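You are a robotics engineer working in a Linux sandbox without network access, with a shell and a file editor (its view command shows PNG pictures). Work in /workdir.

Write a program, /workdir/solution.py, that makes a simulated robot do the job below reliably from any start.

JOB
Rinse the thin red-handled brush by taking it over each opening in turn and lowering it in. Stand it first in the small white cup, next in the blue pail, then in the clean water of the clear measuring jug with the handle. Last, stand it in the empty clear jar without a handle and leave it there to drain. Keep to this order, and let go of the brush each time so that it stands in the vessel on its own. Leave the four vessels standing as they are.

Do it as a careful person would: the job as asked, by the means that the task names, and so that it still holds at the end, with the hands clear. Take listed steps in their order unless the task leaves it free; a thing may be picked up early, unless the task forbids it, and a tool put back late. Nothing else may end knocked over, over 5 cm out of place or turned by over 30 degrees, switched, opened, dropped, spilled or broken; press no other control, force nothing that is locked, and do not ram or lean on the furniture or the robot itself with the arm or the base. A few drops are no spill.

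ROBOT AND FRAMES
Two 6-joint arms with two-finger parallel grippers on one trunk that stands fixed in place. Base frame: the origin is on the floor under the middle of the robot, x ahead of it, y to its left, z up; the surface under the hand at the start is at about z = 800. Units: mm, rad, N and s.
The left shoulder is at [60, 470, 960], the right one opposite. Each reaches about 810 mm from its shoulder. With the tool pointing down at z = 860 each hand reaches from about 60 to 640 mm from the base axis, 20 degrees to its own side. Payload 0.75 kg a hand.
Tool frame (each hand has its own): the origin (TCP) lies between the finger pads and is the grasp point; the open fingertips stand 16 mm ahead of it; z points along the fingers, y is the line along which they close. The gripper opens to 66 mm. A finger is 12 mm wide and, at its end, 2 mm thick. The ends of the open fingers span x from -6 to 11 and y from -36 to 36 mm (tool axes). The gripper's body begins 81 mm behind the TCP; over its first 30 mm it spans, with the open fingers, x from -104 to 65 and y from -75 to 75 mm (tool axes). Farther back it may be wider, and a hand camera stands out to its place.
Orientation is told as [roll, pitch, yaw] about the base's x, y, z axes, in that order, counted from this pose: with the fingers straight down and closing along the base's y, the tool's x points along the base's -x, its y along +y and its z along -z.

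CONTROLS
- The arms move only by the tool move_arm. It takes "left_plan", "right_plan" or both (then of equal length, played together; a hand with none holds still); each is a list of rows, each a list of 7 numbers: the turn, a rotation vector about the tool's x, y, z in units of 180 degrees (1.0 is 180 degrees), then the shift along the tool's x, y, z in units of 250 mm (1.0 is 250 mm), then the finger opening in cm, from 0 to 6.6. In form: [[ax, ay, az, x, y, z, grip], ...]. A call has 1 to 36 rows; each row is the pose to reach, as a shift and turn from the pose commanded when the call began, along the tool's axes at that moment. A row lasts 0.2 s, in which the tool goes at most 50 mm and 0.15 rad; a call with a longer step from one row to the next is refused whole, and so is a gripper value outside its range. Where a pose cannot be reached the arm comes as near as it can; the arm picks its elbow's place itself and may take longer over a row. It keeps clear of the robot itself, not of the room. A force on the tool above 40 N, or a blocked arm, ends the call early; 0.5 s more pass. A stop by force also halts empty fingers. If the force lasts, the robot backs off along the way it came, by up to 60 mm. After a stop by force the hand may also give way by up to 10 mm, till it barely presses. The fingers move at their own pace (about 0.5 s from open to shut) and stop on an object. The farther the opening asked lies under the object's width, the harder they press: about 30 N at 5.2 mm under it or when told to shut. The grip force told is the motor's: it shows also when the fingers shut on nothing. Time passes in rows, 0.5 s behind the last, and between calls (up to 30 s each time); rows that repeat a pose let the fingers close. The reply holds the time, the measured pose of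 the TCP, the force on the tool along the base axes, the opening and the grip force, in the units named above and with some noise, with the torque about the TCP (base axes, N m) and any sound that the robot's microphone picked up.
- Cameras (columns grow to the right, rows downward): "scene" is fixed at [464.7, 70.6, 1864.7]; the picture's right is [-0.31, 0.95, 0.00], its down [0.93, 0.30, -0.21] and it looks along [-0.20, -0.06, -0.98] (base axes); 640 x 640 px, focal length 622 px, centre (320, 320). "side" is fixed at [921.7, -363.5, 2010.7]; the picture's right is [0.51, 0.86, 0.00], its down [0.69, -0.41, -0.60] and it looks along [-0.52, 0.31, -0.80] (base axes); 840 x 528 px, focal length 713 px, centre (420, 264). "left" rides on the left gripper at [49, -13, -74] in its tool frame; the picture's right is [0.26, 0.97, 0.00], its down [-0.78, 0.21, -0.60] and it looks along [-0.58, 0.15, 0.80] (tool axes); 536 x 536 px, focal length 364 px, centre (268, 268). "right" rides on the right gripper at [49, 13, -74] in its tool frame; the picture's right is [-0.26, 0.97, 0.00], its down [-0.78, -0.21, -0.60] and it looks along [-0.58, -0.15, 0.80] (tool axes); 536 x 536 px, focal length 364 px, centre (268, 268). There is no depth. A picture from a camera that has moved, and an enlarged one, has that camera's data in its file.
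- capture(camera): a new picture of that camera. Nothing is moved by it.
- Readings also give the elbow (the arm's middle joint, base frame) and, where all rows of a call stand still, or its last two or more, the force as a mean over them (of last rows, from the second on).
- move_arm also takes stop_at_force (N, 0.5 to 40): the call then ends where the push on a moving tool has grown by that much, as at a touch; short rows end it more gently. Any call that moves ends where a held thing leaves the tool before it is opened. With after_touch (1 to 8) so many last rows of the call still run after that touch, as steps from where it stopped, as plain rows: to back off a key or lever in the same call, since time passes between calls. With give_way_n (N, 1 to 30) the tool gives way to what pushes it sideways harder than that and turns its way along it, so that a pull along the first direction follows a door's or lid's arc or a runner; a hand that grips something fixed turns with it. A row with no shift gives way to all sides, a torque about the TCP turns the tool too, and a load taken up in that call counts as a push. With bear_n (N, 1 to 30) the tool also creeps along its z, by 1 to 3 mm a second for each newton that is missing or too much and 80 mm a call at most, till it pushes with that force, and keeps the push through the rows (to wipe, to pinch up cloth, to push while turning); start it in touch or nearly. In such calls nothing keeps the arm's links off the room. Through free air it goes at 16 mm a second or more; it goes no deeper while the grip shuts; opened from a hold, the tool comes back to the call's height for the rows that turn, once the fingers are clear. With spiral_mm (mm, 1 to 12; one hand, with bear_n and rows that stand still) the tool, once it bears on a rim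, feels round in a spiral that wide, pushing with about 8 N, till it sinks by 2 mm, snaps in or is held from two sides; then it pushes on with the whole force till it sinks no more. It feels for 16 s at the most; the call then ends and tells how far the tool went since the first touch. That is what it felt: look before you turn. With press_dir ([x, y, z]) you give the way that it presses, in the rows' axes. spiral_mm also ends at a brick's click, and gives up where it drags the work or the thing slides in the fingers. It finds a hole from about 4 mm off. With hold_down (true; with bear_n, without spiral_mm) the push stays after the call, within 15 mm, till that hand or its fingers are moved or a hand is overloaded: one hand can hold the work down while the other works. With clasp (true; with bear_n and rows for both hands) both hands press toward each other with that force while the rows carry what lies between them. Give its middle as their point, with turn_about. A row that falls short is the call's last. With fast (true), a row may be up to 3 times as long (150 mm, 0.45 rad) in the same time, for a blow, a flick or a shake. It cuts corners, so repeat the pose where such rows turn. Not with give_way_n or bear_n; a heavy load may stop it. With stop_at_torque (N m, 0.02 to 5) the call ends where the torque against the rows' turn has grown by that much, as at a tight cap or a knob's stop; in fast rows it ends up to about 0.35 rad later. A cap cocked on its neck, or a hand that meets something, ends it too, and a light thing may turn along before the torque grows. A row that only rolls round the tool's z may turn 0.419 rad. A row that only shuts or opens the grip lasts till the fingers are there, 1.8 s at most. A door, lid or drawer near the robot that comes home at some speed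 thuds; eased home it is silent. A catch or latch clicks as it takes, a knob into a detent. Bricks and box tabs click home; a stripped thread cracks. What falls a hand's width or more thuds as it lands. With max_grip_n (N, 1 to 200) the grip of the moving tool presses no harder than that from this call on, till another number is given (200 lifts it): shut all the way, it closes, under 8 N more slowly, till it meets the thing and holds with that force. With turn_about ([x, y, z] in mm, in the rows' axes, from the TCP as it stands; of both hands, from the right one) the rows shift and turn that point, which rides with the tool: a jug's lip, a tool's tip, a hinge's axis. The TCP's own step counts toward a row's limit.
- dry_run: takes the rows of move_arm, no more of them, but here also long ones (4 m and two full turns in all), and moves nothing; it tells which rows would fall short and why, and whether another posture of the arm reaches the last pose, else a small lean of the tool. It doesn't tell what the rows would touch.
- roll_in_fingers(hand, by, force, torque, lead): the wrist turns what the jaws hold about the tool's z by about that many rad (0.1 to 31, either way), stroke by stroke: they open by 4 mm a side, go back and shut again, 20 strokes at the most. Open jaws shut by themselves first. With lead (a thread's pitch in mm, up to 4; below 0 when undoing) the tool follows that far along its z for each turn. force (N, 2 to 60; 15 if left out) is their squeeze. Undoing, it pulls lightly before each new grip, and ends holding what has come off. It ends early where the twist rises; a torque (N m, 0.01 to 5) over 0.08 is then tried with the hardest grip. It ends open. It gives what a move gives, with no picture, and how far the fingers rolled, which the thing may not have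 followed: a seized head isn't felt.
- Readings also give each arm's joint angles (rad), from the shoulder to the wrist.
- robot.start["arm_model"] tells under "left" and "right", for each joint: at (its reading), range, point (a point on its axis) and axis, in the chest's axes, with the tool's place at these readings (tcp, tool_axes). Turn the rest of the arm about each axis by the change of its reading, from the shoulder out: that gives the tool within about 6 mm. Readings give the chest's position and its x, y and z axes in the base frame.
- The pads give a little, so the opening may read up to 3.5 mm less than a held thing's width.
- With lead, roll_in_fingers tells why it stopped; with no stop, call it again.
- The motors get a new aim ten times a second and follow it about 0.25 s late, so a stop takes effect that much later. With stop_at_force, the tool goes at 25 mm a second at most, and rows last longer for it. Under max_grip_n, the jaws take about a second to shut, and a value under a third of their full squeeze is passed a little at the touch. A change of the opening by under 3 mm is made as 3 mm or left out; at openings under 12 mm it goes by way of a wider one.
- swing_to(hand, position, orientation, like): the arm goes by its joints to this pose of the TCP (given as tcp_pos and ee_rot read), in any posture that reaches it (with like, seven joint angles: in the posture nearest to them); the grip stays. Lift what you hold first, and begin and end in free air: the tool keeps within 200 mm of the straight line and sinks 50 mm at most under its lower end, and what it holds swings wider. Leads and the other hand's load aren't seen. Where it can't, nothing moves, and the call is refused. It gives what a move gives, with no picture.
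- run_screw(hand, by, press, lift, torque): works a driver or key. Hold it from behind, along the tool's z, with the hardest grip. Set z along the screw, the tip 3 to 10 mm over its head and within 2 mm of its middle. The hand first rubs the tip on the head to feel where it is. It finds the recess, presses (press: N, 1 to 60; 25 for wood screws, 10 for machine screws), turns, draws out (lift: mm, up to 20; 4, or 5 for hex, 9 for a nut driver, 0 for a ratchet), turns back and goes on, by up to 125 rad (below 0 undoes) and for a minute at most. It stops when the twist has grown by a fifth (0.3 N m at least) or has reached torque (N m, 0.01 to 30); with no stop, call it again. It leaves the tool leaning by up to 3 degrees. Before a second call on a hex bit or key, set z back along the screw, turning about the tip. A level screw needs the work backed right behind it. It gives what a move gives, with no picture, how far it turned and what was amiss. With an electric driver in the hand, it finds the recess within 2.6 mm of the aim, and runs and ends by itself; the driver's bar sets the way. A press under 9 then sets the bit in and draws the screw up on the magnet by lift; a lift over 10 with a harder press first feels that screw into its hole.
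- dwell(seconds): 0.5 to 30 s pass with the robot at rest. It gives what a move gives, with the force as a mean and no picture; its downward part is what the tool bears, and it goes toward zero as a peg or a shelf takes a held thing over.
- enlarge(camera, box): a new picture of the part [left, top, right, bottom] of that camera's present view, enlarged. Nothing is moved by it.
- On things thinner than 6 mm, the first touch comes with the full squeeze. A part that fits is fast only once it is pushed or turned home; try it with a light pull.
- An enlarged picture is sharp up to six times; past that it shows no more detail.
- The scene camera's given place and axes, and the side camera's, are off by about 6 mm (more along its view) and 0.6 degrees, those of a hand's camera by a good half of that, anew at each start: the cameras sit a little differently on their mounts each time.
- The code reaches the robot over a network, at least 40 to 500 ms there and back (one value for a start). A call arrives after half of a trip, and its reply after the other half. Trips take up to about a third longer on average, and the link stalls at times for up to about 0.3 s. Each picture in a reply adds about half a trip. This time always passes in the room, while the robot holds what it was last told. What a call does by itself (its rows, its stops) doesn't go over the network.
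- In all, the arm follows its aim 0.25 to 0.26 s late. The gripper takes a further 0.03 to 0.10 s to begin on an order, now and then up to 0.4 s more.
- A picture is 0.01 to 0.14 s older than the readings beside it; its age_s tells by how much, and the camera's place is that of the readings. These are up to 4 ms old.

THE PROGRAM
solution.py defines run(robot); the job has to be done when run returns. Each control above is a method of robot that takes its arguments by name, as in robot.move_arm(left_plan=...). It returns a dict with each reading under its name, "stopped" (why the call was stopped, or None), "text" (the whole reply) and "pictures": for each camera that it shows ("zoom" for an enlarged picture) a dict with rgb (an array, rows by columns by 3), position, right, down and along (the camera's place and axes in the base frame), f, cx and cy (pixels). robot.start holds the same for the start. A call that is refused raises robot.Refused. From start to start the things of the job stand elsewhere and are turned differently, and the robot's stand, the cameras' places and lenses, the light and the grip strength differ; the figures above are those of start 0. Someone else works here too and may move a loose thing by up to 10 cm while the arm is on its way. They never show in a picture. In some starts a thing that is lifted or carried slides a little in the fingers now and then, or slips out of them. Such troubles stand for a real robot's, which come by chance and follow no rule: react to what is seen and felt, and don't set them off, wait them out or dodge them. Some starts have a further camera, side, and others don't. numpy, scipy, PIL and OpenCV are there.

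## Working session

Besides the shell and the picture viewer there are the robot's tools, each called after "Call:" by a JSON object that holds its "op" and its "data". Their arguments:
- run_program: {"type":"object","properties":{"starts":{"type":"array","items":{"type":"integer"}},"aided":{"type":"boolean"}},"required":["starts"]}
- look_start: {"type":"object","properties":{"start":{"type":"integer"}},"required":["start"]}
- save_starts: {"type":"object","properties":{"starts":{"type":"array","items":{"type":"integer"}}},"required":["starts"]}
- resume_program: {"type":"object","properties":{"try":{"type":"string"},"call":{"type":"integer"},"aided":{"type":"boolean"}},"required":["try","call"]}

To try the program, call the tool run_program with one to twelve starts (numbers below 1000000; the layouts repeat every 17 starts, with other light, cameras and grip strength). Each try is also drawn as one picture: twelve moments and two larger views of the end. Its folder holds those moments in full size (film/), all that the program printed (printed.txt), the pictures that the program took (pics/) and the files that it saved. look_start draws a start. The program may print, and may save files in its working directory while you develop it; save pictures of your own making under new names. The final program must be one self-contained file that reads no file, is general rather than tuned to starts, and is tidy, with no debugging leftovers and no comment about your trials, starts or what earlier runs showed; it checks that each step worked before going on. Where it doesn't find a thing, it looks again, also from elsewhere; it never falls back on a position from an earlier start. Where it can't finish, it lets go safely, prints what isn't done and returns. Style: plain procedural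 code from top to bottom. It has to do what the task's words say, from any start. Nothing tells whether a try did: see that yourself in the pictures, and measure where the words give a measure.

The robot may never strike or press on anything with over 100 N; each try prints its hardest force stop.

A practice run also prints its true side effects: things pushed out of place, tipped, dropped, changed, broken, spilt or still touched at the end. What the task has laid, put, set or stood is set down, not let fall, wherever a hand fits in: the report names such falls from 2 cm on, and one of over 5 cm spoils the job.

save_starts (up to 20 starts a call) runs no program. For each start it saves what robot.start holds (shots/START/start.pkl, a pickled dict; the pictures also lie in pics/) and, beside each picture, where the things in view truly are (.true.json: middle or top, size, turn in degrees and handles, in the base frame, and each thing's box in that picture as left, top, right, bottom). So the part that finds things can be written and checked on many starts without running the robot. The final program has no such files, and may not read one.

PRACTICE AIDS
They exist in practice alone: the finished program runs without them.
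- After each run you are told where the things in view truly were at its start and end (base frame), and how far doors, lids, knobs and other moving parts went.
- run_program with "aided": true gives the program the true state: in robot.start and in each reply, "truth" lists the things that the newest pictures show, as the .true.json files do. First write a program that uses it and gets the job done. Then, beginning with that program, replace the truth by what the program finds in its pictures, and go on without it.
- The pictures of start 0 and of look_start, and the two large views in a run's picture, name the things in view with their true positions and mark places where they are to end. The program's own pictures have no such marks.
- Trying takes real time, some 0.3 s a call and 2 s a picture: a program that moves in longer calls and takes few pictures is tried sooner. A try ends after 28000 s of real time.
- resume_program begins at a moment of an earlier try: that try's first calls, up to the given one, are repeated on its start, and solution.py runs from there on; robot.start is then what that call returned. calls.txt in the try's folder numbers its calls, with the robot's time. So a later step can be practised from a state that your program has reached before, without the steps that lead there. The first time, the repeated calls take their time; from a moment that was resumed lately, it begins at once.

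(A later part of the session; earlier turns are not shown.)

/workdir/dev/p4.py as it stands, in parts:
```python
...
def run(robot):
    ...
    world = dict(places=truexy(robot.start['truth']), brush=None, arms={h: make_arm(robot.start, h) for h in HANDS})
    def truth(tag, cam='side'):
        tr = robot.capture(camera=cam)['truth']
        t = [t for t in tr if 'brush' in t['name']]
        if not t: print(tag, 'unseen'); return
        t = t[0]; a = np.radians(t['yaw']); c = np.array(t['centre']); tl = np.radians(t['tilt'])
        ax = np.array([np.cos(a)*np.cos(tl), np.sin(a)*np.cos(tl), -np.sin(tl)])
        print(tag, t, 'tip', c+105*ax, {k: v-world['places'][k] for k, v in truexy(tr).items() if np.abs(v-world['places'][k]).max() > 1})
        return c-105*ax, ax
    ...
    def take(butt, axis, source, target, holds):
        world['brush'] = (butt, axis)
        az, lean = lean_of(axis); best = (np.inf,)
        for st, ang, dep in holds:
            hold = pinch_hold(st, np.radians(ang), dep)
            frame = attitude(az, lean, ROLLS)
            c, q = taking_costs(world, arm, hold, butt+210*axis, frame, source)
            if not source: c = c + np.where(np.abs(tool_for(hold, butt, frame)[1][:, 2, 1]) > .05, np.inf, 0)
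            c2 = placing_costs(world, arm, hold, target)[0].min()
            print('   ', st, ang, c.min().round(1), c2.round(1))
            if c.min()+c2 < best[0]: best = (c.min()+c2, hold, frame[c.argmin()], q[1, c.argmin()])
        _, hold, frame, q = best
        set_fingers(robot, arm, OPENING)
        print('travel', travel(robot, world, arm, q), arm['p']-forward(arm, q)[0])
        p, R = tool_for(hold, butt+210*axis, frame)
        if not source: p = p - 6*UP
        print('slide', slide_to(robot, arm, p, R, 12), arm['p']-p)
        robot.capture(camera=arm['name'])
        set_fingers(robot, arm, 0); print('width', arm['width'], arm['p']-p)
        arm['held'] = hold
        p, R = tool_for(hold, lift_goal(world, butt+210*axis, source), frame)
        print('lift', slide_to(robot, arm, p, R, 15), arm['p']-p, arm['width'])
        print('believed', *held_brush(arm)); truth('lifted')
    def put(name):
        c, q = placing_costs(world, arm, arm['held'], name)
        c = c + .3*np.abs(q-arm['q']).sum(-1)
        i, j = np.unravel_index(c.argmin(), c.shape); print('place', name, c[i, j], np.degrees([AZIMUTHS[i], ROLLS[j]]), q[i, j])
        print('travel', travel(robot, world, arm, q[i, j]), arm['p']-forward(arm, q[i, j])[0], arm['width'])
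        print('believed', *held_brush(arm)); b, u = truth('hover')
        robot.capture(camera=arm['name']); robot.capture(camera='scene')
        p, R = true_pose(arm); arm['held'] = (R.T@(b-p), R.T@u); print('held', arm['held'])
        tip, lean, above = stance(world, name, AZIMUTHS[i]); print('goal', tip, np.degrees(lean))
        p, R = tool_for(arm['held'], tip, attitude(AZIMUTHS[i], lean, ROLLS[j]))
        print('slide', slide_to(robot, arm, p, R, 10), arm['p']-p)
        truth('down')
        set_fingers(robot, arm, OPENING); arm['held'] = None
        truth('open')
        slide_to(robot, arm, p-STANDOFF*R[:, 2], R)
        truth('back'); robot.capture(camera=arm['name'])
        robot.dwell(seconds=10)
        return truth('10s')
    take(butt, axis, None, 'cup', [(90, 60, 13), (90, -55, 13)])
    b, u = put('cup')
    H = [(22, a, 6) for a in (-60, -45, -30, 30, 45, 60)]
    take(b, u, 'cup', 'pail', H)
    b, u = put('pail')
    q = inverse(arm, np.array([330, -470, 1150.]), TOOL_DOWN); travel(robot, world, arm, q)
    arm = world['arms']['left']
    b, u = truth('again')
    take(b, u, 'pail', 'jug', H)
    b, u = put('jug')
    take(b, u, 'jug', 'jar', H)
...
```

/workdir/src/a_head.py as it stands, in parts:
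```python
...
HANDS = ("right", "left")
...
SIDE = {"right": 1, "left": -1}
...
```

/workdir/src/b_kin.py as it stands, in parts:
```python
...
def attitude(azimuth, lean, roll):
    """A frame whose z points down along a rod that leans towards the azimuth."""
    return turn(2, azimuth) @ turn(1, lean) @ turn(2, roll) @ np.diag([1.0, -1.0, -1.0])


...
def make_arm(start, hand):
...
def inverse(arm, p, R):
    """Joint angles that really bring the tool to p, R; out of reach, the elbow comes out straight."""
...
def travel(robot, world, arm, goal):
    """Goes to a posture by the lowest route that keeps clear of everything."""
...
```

View /workdir/runs/005_start0/film.png

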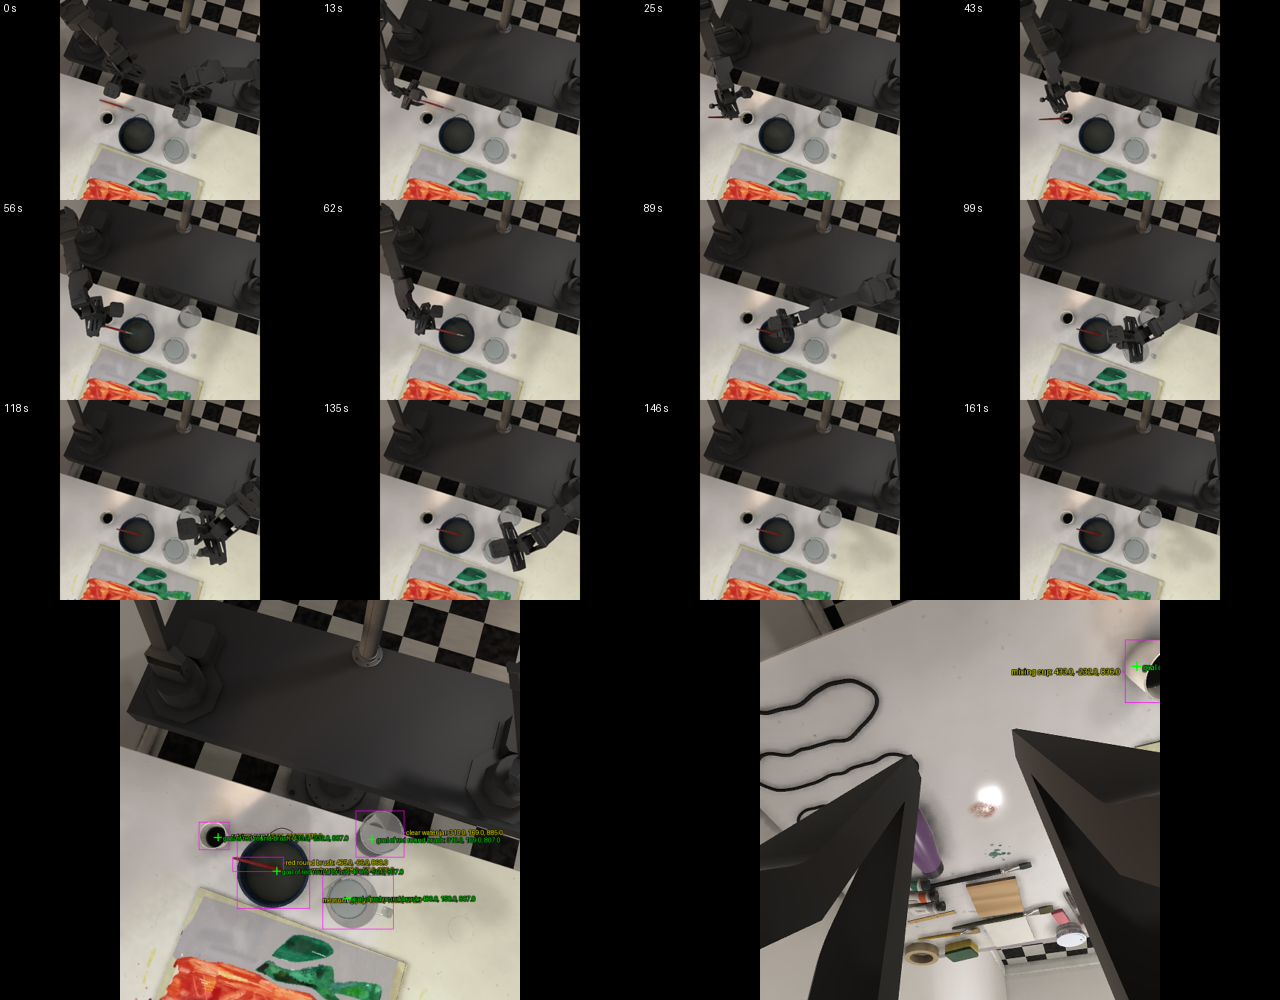

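```bash
cd /workdir; python -c "
from PIL import Image
ims=[Image.open(f'runs/005_start0/pics/{n}.png').convert('RGB') for n in ['009_right','016_right','025_right','033_right','040_right','049_right','060_left','068_left']]
W=Image.new('RGB',(536*4,536*2))
for i,im in enumerate(ims): W.paste(im,(536*(i%4),536*(i//4)))
W.save('dev/t.png')
"; cat runs/005_start0/calls.txt | head -120
```

```text
1 3.5 s move_arm
2 7.0 s move_arm
3 7.2 s capture
4 8.4 s move_arm
5 13.2 s move_arm
6 15.7 s move_arm
7 15.8 s capture
8 16.9 s move_arm
9 20.6 s move_arm
10 20.7 s capture
11 24.5 s move_arm
12 24.6 s capture
13 24.8 s capture
14 25.1 s capture
15 28.2 s move_arm
16 28.4 s capture
17 29.5 s move_arm
18 29.6 s capture
19 31.8 s move_arm
20 31.9 s capture
21 32.1 s capture
22 42.8 s dwell
23 43.0 s capture
24 44.1 s move_arm
25 46.4 s move_arm
26 48.8 s move_arm
27 48.9 s capture
28 50.1 s move_arm
29 53.3 s move_arm
30 53.5 s capture
31 55.9 s move_arm
32 56.0 s capture
33 56.2 s capture
34 56.5 s capture
35 61.4 s move_arm
36 61.5 s capture
37 62.7 s move_arm
38 62.8 s capture
39 64.7 s move_arm
40 64.8 s capture
41 65.1 s capture
42 75.8 s dwell
43 75.9 s capture
44 80.5 s move_arm
45 80.6 s capture
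46 81.9 s move_arm
47 86.7 s move_arm
48 89.2 s move_arm
49 89.4 s capture
50 90.5 s move_arm
51 95.5 s move_arm
52 96.4 s move_arm
53 96.5 s capture
54 98.5 s move_arm
55 98.6 s capture
56 98.8 s capture
57 99.0 s capture
58 103.0 s move_arm
59 103.1 s capture
60 105.1 s move_arm
61 105.2 s capture
62 107.4 s move_arm
63 107.5 s capture
64 107.8 s capture
65 118.5 s dwell
66 118.6 s capture
67 119.8 s move_arm
68 122.8 s move_arm
69 125.5 s move_arm
70 125.6 s capture
71 126.7 s move_arm
72 131.8 s move_arm
73 135.2 s move_arm
74 135.5 s capture
75 137.9 s move_arm
76 138.0 s capture
77 138.2 s capture
78 138.5 s capture
79 143.6 s move_arm
80 145.3 s move_arm
81 146.1 s move_arm
82 146.3 s capture
83 148.2 s move_arm
84 148.4 s capture
85 149.5 s move_arm
86 149.6 s capture
87 149.8 s capture
88 160.7 s dwell
89 160.8 s capture
```

View /workdir/dev/t.png

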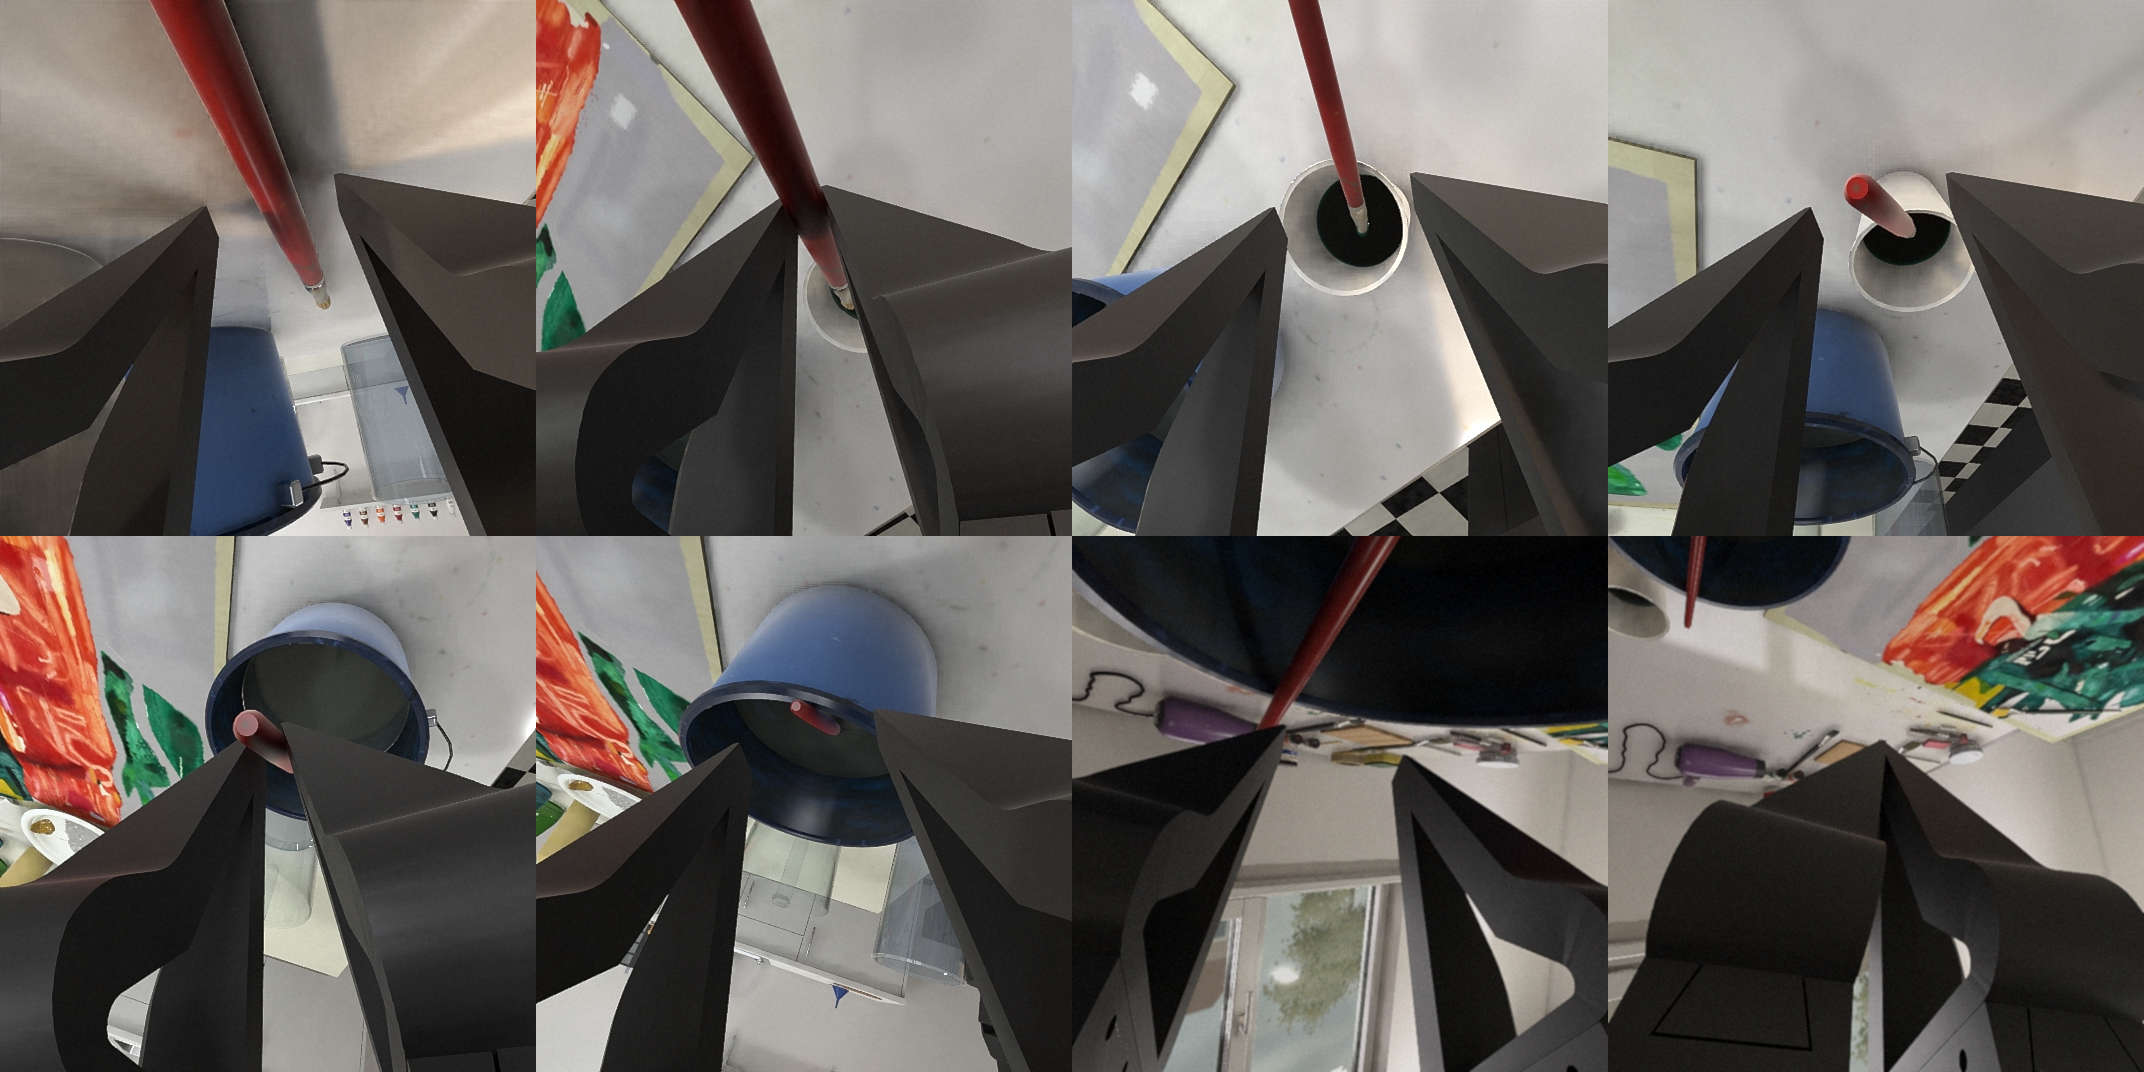

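```bash
cd /workdir; python - <<'E'
s=open('dev/p4.py').read()
s=s.replace("tl = np.radians(t['tilt'])","tl = np.arcsin(np.clip((t['foot_top_z'][1]-t['foot_top_z'][0]-1)/210,0,1)) if t['tilt']>8 else np.radians(t['tilt'])")
s=s.replace("print(tag, t, 'tip', c+105*ax,","print(tag, 'yaw', t['yaw'], 'lean %.0f'%(90-np.degrees(tl)), 'tip', c+105*ax,")
s=s.replace("            print('   ', st, ang, c.min().round(1), c2.round(1))\n","")
s=s.replace("_, hold, frame, q = best","_, hold, frame, q = best; print('take', best[0], hold)")
s=s.replace("H = [(22, a, 6) for a in (-60, -45, -30, 30, 45, 60)]","H = [(s, a, 6) for a in (-60, -45, -30, 30, 45, 60) for s in (22, 60)]")
s=s.replace("if c.min()+c2 < best[0]: best = (c.min()+c2,","c2 += .01*st\n            if c.min()+c2 < best[0]: best = (c.min()+c2,")
s=s.replace("robot.dwell(seconds=10)","robot.dwell(seconds=5)")
s=s.replace("def truth(tag, cam='side'):\n        tr = robot.capture(camera=cam)['truth']","def truth(tag):\n        tr = robot.capture(camera='scene')['truth']\n        if not [t for t in tr if 'brush' in t['name']]: tr = robot.capture(camera=arm['name'])['truth']")
open('dev/p4.py','w').write(s)
E
cat src/a_head.py src/b_kin.py src/c_plan.py dev/p4.py > solution.py
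```

```text
(no output)
```

Call:
{"op": "run_program", "data": {"starts": [0,3], "aided": true}}

```text
start 0: the program crashed; ended at 71 s after 45 calls; force stops 0; side effects: none; picture: runs/006_start0/film.png
truly, at the start (base frame, mm): red round brush middle [350.0, -220.0, 805.0], turned 90.0 degrees; mixing cup middle [434.0, -233.0, 836.0], turned 59.0 degrees; water pail middle [468.0, -50.0, 856.0], turned 90.0 degrees; measuring jug middle [480.0, 165.0, 872.0], turned 90.0 degrees; clear water jar middle [310.0, 169.0, 885.0], turned 101.0 degrees; pail's wire loop middle [372.0, -55.0, 898.0], turned to -0.0 degrees (shut 0.0, open 85.0)
truly, at the end (base frame, mm): red round brush middle [476.0, -64.0, 868.0], turned 109.0 degrees; mixing cup middle [433.0, -233.0, 836.0], turned 61.0 degrees; water pail middle [468.0, -50.0, 856.0], turned 90.0 degrees; measuring jug middle [480.0, 165.0, 872.0], turned 90.0 degrees; clear water jar middle [310.0, 169.0, 885.0], turned 101.0 degrees
truly, parts that move: pail's wire loop turns from 0 (shut) to 85 (open) degrees: -0 at the start, -0 to -0 on the way, -0 at the end
 [ 0.  -0.3  0.9]
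start yaw 90.0 lean 89 tip [ 350.   -115.02  803.17] {}
take 3.629516667756301 (array([ 76.72,   0.  , -38.62]), array([-0.82,  0.  ,  0.57]))
travel None [ 1.4  -1.67 -0.5 ]
slide None [ 3.2  -3.22  6.38]
width 8.5 [ 7.9  -2.22  6.08]
lift None [-1.9  -0.22 -6.62] 8.5
believed [ 348.04 -325.29  910.93] [-0.    1.   -0.03]
lifted yaw 89.0 lean 87 tip [ 349.83 -113.16  901.5 ] {}
place cup 0.7041939666283129 [300.  30.] [ 0.63  0.02  1.81 -0.5   0.96 -1.65]
travel None [-1.23  0.49 -4.06] 8.5
believed [ 483.3  -318.64 1079.54] [-0.25  0.41 -0.88]
hover yaw 120.0 lean 26 tip [ 435.61 -237.48  890.  ] {}
held (array([ 75.31,   0.74, -37.81]), array([-0.8 ,  0.01,  0.6 ]))
goal [ 427.   -220.88  805.  ] 28.26856568133314
slide None [-1.43  0.91 -3.44]
down yaw 120.0 lean 28 tip [ 426.16 -220.97  802.5 ] {}
open yaw 120.0 lean 32 tip [ 425.14 -217.75  801.  ] {}
back yaw 120.0 lean 32 tip [ 425.14 -217.75  801.  ] {}
10s yaw 120.0 lean 32 tip [ 425.14 -217.75  801.  ] {}
take 0.22061170624509807 (array([ 14.  ,   0.  , -13.05]), array([-0.5 ,  0.  ,  0.87]))
travel None [-1.29 -1.66 -2.01]
slide None [0.07 0.23 0.44]
width 6.5 [ 0.47 -0.07 -0.96]
lift None [-0.48 -1.02 -1.76] 6.5
believed [ 489.21 -330.64 1075.14] [-0.27  0.47 -0.84]
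lifted yaw 119.0 lean 33 tip [ 433.61 -232.58  898.5 ] {}
place pail 0.31829349519984634 [285.  45.] [ 0.56  0.33  1.08  0.15  1.3  -1.94]
travel None [ 0.26 -1.76 -1.25] 6.5
believed [ 504.07 -177.52 1103.45] [-0.17  0.6  -0.78]
hover yaw 109.0 lean 38 tip [464.85 -54.59 937.5 ] {}
held (array([ 16.38,  -1.33, -11.34]), array([-0.52,  0.03,  0.85]))
goal [466.12 -35.51 805.  ] 38.32004188999064
slide None [-0.56  0.98  0.43]
down yaw 106.0 lean 38 tip [464.1  -34.56 804.5 ] {}
open yaw 109.0 lean 50 tip [449.68  12.44 801.  ] {}
back yaw 109.0 lean 50 tip [449.68  12.44 801.  ] {}
10s yaw 109.0 lean 50 tip [449.68  12.44 801.  ] {}
again yaw 109.0 lean 50 tip [449.68  12.44 801.  ] {}
Traceback (most recent call last):
  File "solution.py", line 436, in run
    take(b, u, 'pail', 'jug', H)
    ~~~~^^^^^^^^^^^^^^^^^^^^^^^^
  File "solution.py", line 398, in take
    _, hold, frame, q = best; print('take', best[0], hold)
    ^^^^^^^^^^^^^^^^^
ValueError: not enough values to unpack (expected 4, got 1)

start 3: the program crashed; ended at 79 s after 45 calls; force stops 1, the hardest at 40 N; side effects: none; picture: runs/006_start3/film.png
truly, at the start (base frame, mm): red round brush middle [350.0, -170.0, 805.0], turned 90.0 degrees; mixing cup middle [427.0, -288.0, 836.0], turned 154.0 degrees; water pail middle [468.0, 0.0, 856.0], turned 90.0 degrees; measuring jug middle [418.0, 301.0, 872.0], turned -33.0 degrees; clear water jar middle [330.0, 120.0, 885.0], turned 90.0 degrees; pail's wire loop middle [372.0, -5.0, 898.0], turned to -0.0 degrees (shut 0.0, open 85.0)
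truly, at the end (base frame, mm): red round brush middle [470.0, -15.0, 867.0], turned 91.0 degrees; mixing cup middle [423.0, -288.0, 836.0], turned 160.0 degrees; water pail middle [468.0, 0.0, 856.0], turned 90.0 degrees; measuring jug middle [418.0, 301.0, 872.0], turned -33.0 degrees; clear water jar middle [330.0, 120.0, 885.0], turned 90.0 degrees; hair dryer cord middle [434.0, -725.0, 807.0]
truly, parts that move: pail's wire loop turns from 0 (shut) to 85 (open) degrees: -0 at the start, -0 to -0 on the way, -0 at the end; dryer switch slides from 0 (shut) to 13 (open) mm: 0 at the start, 0 to 0 on the way, 0 at the end
0.5 ]))
travel None [-0.5  -0.96 -1.03]
slide None [ 1.7  -2.98  6.32]
width 15.8 [ 3.   -0.78  6.42]
lift None [-0.4  -4.58  1.92] 8.5
believed [ 349.27 -279.56  918.77] [ 0.    1.   -0.02]
lifted yaw 91.0 lean 90 tip [347.17 -69.02 916.  ] {}
place cup 0.7081378177060877 [300. 210.] [ 0.54 -0.09  1.97 -0.6   0.87  1.49]
travel None [ 0.18 -6.46  5.3 ] 8.5
believed [ 476.45 -381.02 1089.19] [-0.23  0.41 -0.88]
hover yaw 123.0 lean 26 tip [ 428.07 -300.62  901.5 ] {}
held (array([-74.49,   4.04, -32.76]), array([ 0.85, -0.05,  0.52]))
goal [ 420.   -275.88  805.  ] 28.26856568133314
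slide None [-1.63 -3.74  3.99]
down yaw 119.0 lean 29 tip [ 419.47 -278.74  809.  ] {}
open yaw 119.0 lean 32 tip [ 415.99 -274.27  801.  ] {}
back yaw 119.0 lean 32 tip [ 415.99 -274.27  801.  ] {}
10s yaw 119.0 lean 32 tip [ 415.99 -274.27  801.  ] {}
take 0.23029412063562218 (array([ -8.  ,   0.  , -13.05]), array([0.5 , 0.  , 0.87]))
travel None [-0.13 -3.54  0.5 ]
slide None [-0.61 -3.47 -0.14]
width 6.2 [-0.21 -3.27 -1.24]
lift None [-0.22 -2.94 -0.54] 6.0
believed [ 480.83 -388.42 1076.44] [-0.26  0.47 -0.85]
lifted yaw 120.0 lean 32 tip [ 423.14 -289.75  899.  ] {'cup': array([-4.,  0.])}
place pail 0.4636032038323132 [270. 240.] [ 0.72  0.24  1.26 -0.03  1.06  1.4 ]
travel None [ 1.45 -3.94 -4.18] 6.0
believed [ 471.41 -134.03 1100.68] [ 0.    0.61 -0.79]
hover yaw 95.0 lean 36 tip [463.63  -8.59 931.  ] {'cup': array([-4.,  0.])}
held (array([ -8.52,   3.46, -11.19]), array([ 0.52, -0.06,  0.85]))
goal [470.  15. 805.] 38.32004188999064
slide None [-0.37 -2.19  0.07]
down yaw 91.0 lean 38 tip [468.87  12.94 803.5 ] {'cup': array([-4.,  0.])}
open yaw 91.0 lean 50 tip [468.59  65.83 800.  ] {'cup': array([-4.,  0.])}
back yaw 91.0 lean 50 tip [468.59  65.83 800.  ] {'cup': array([-4.,  0.])}
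10s yaw 91.0 lean 50 tip [468.59  65.83 800.  ] {'cup': array([-4.,  0.])}
again yaw 91.0 lean 50 tip [468.59  65.83 800.  ] {'cup': array([-4.,  0.])}
Traceback (most recent call last):
  File "solution.py", line 436, in run
    take(b, u, 'pail', 'jug', H)
    ~~~~^^^^^^^^^^^^^^^^^^^^^^^^
  File "solution.py", line 398, in take
    _, hold, frame, q = best; print('take', best[0], hold)
    ^^^^^^^^^^^^^^^^^
ValueError: not enough values to unpack (expected 4, got 1)
```

```bash
cd /workdir; cat > dev/p5.py <<'E'

import pickle
def run(robot):
    np.set_printoptions(precision=2, suppress=True, linewidth=200)
    world = dict(places={}, brush=None, arms={h: make_arm(robot.start, h) for h in HANDS})
    log = dict(start=robot.start)
    for h in HANDS:
        arm = world['arms'][h]
        q = inverse(arm, np.array([400, -500*SIDE[h], 1150.]), attitude(-SIDE[h]*np.pi/2, 0.55, 0))
        print(travel(robot, world, arm, q), q, (arm['q']-q)*1000)
    log['read'] = robot.dwell(seconds=0.5)
    c = robot.start['pictures']['scene']
    P = np.array([[x, y, z] for x in (210, 630) for y in (-440, 470) for z in (800, 950)])
    d = (P - c['position']) @ np.array([c['right'], c['down'], c['along']]).T
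    u = d[:, :2]/d[:, 2:]*c['f'] + [c['cx'], c['cy']]
    box = np.clip(np.r_[u.min(0), u.max(0)], 0, list(c['rgb'].shape[1::-1])*2).astype(int).tolist()
    r = robot.enlarge(camera='scene', box=box); log['scene'] = r; z = r['pictures']['zoom']
    print(box, c['rgb'].shape, c['f'], z['rgb'].shape, z['f'], z['cx'], z['cy'])
    for h in HANDS: log[h] = robot.capture(camera=h)
    pickle.dump(log, open('log.pkl', 'wb'))
E
cat src/a_head.py src/b_kin.py dev/p5.py > solution.py
python - <<'E'
import pickle,numpy as np
exec(open('/workdir/solution.py').read())
s=pickle.load(open('/workdir/shots/0/start.pkl','rb'))
for h in HANDS:
    arm=make_arm(s,h); q=inverse(arm, np.array([400, -500*SIDE[h], 1150.]), attitude(-SIDE[h]*np.pi/2, 0.55, 0)); print(q, arm['q'], arm['tool'], arm['upper'], arm['fore'])
E
cat dev/v4.py
```

```text
[-0.37677287  0.04271231  1.31594758  0.54988884  1.94711059 -1.783773  ] [1.042 0.244 0.918 0.    1.993 1.04 ] 199.71815140342153 305.8774918165768 299.95879717054476
[ 0.37638952  0.042383    1.31604725 -0.54998175  1.94711053  1.78330041] [-1.045  0.321  0.801 -0.     2.032 -1.045] 199.81251212073784 305.847756244835 300.03409806220355
import sys; sys.path.insert(0,'dev')
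from fit0 import *
from scipy.ndimage import map_coordinates
from scipy.optimize import least_squares
L=pickle.load(open('runs/004_start0/log.pkl','rb'))
c=dict(L)['brush']['pictures']['zoom']
C=c['position']+[-2.3,.6,1.6]; R=Rot.from_rotvec(np.radians([-.2,-.1,-.2])).as_matrix()@camR(c)
ys=np.arange(-335,-105,.125); xs=np.arange(338,362,.125)
P=np.stack(np.broadcast_arrays(xs[:,None],ys[None],805.),-1); u=pj(c,C,R,P)-.5
im=np.stack([map_coordinates(c['rgb'][...,k].astype(float),[u[...,1],u[...,0]],order=3) for k in range(3)],-1).clip(0,255)
o=im.astype(np.uint8).copy()
for y in range(-335,-105,10): o[:12,int((y+335)*8)]=0
cv2.imwrite('dev/a.png',o[...,::-1])
red=(im[...,0]-im[...,1])/(im.sum(2)+30)
print('colour',im[96,600].round(),im[10,600].round())
for y in np.arange(-328,-170,6):
    p=red[:,int((y+335)*8)]; m=p>(np.percentile(p,95)+np.median(p))/2
    print(y, round(p.max(),2), m.sum()/8, xs[m].mean().round(2) if m.any() else '',end=' | ')
p=red[80:112].max(0); print(ys[p>.17].min(),ys[p>.17].max())
# finger outline
obs=[]
for tag,r in L:
    if tag.startswith('fing') and r[tag[5:]+'_gripper_width']>10: obs.append((0,tag[5:],r))
for i in range(17):
    s=pickle.load(open(f'shots/{i}/start.pkl','rb'))
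    for h in ('left','right'): obs.append((i,h,s))
data=[]
for i,h,r in obs:
    c=r['pictures'][h]; p,Rt=pose(r,h); E=edgels(c['rgb']); z=(E[1][:,0]+1j*E[1][:,1])**2
    data.append(dict(k=i*2+(h=='right'),c=c,C=Rt.T@(c['position']-p),R=Rt.T@camR(c),g=r[h+'_gripper_width'],E=E,tree=cKDTree(np.c_[E[0],12*z.real,12*z.imag]),h=h))
for h in ('left','right'):
    D=[d for d in data if d['h']==h]; print(h,np.mean([d['C'] for d in D],0).round(2),np.std([d['C'] for d in D],0).round(2)); print(np.array2string(np.mean([d['R'] for d in D],0).T,precision=4))
    for d in D: d['C']=np.mean([d['C'] for d in D],0)
def fing(sh,g):
    A=np.array([sh[0],sh[1],sh[2]]);B=np.array([sh[3],sh[4],sh[2]]);A2=np.array([sh[5],sh[6],-14]);B2=np.array([sh[7],sh[8],-14]);P=[];T=[]
    for s in (-1,1):
        for a,b,n in ((A,B,8),(A,A2,12),(B,B2,12)):
            t=np.linspace(.12,.88,n)[:,None]; P.append((a+(b-a)*t+[0,g/2,0])*[1,s,1]); T.append(np.tile((b-a)*[1,s,1]/np.linalg.norm(b-a),(n,1)))
    return np.vstack(P),np.vstack(T)
sh=np.array([5,0.5,16,-5,0,15,9,-15,1.]); off=np.zeros((34,3))
for d in data:
    P,T=fing(sh,d['g']); F=field(d['E'],(536,536),3); g=np.arange(-8,8.1,1); G=np.stack(np.meshgrid(g,g,g[::2]),-1).reshape(-1,3)@d['R'].T
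    S=lookup(F,*pjn(d['c'],(d['C']+G)[:,None],d['R'],P,T)).sum(1)
    if d['g']>60: off[d['k']]=G[S.argmax()]
for s in (6,4,3,2,1.5,1,1,1):
    M=[]
    for d in data:
        P,T=fing(sh,d['g']); u,n=pjn(d['c'],d['C']+off[d['k']],d['R'],P,T); z=(n[:,0]+1j*n[:,1])**2
        dd,j=d['tree'].query(np.c_[u,12*z.real,12*z.imag]); r=((d['E'][0][j]-u)*n).sum(1)
        M.append((d['E'][0][j],n,np.sqrt(d['E'][2][j]/(1+(r/s)**2)**2*(dd<3*s+5))/s))
    def res(x):
        o=x[9:].reshape(-1,3); 
        return np.concatenate([((e-pj(d['c'],d['C']+o[d['k']],d['R'],fing(x[:9],d['g'])[0]))*n).sum(1)*w for d,(e,n,w) in zip(data,M)]+[o.ravel()/2.5,(x[:9]-[5,0.5,16,-5,0,15,9,-15,1.])/5])
    o=least_squares(res,np.r_[sh,off.ravel()],max_nfev=3); sh=o.x[:9]; off=o.x[9:].reshape(-1,3)
    print(s,sh.round(2),o.cost,np.mean([(w*s)**2 for e,n,w in M]))
print(off.mean(0),off.std(0)); print(off.T)
t=[draw(d['c'],d['C']+off[d['k']],d['R'],fing(sh,d['g'])[0])[120:380] for d in data[:16]]
cv2.imwrite('dev/b.png',np.vstack([np.hstack(t[i:i+4]) for i in range(0,16,4)])[...,::-1])
```

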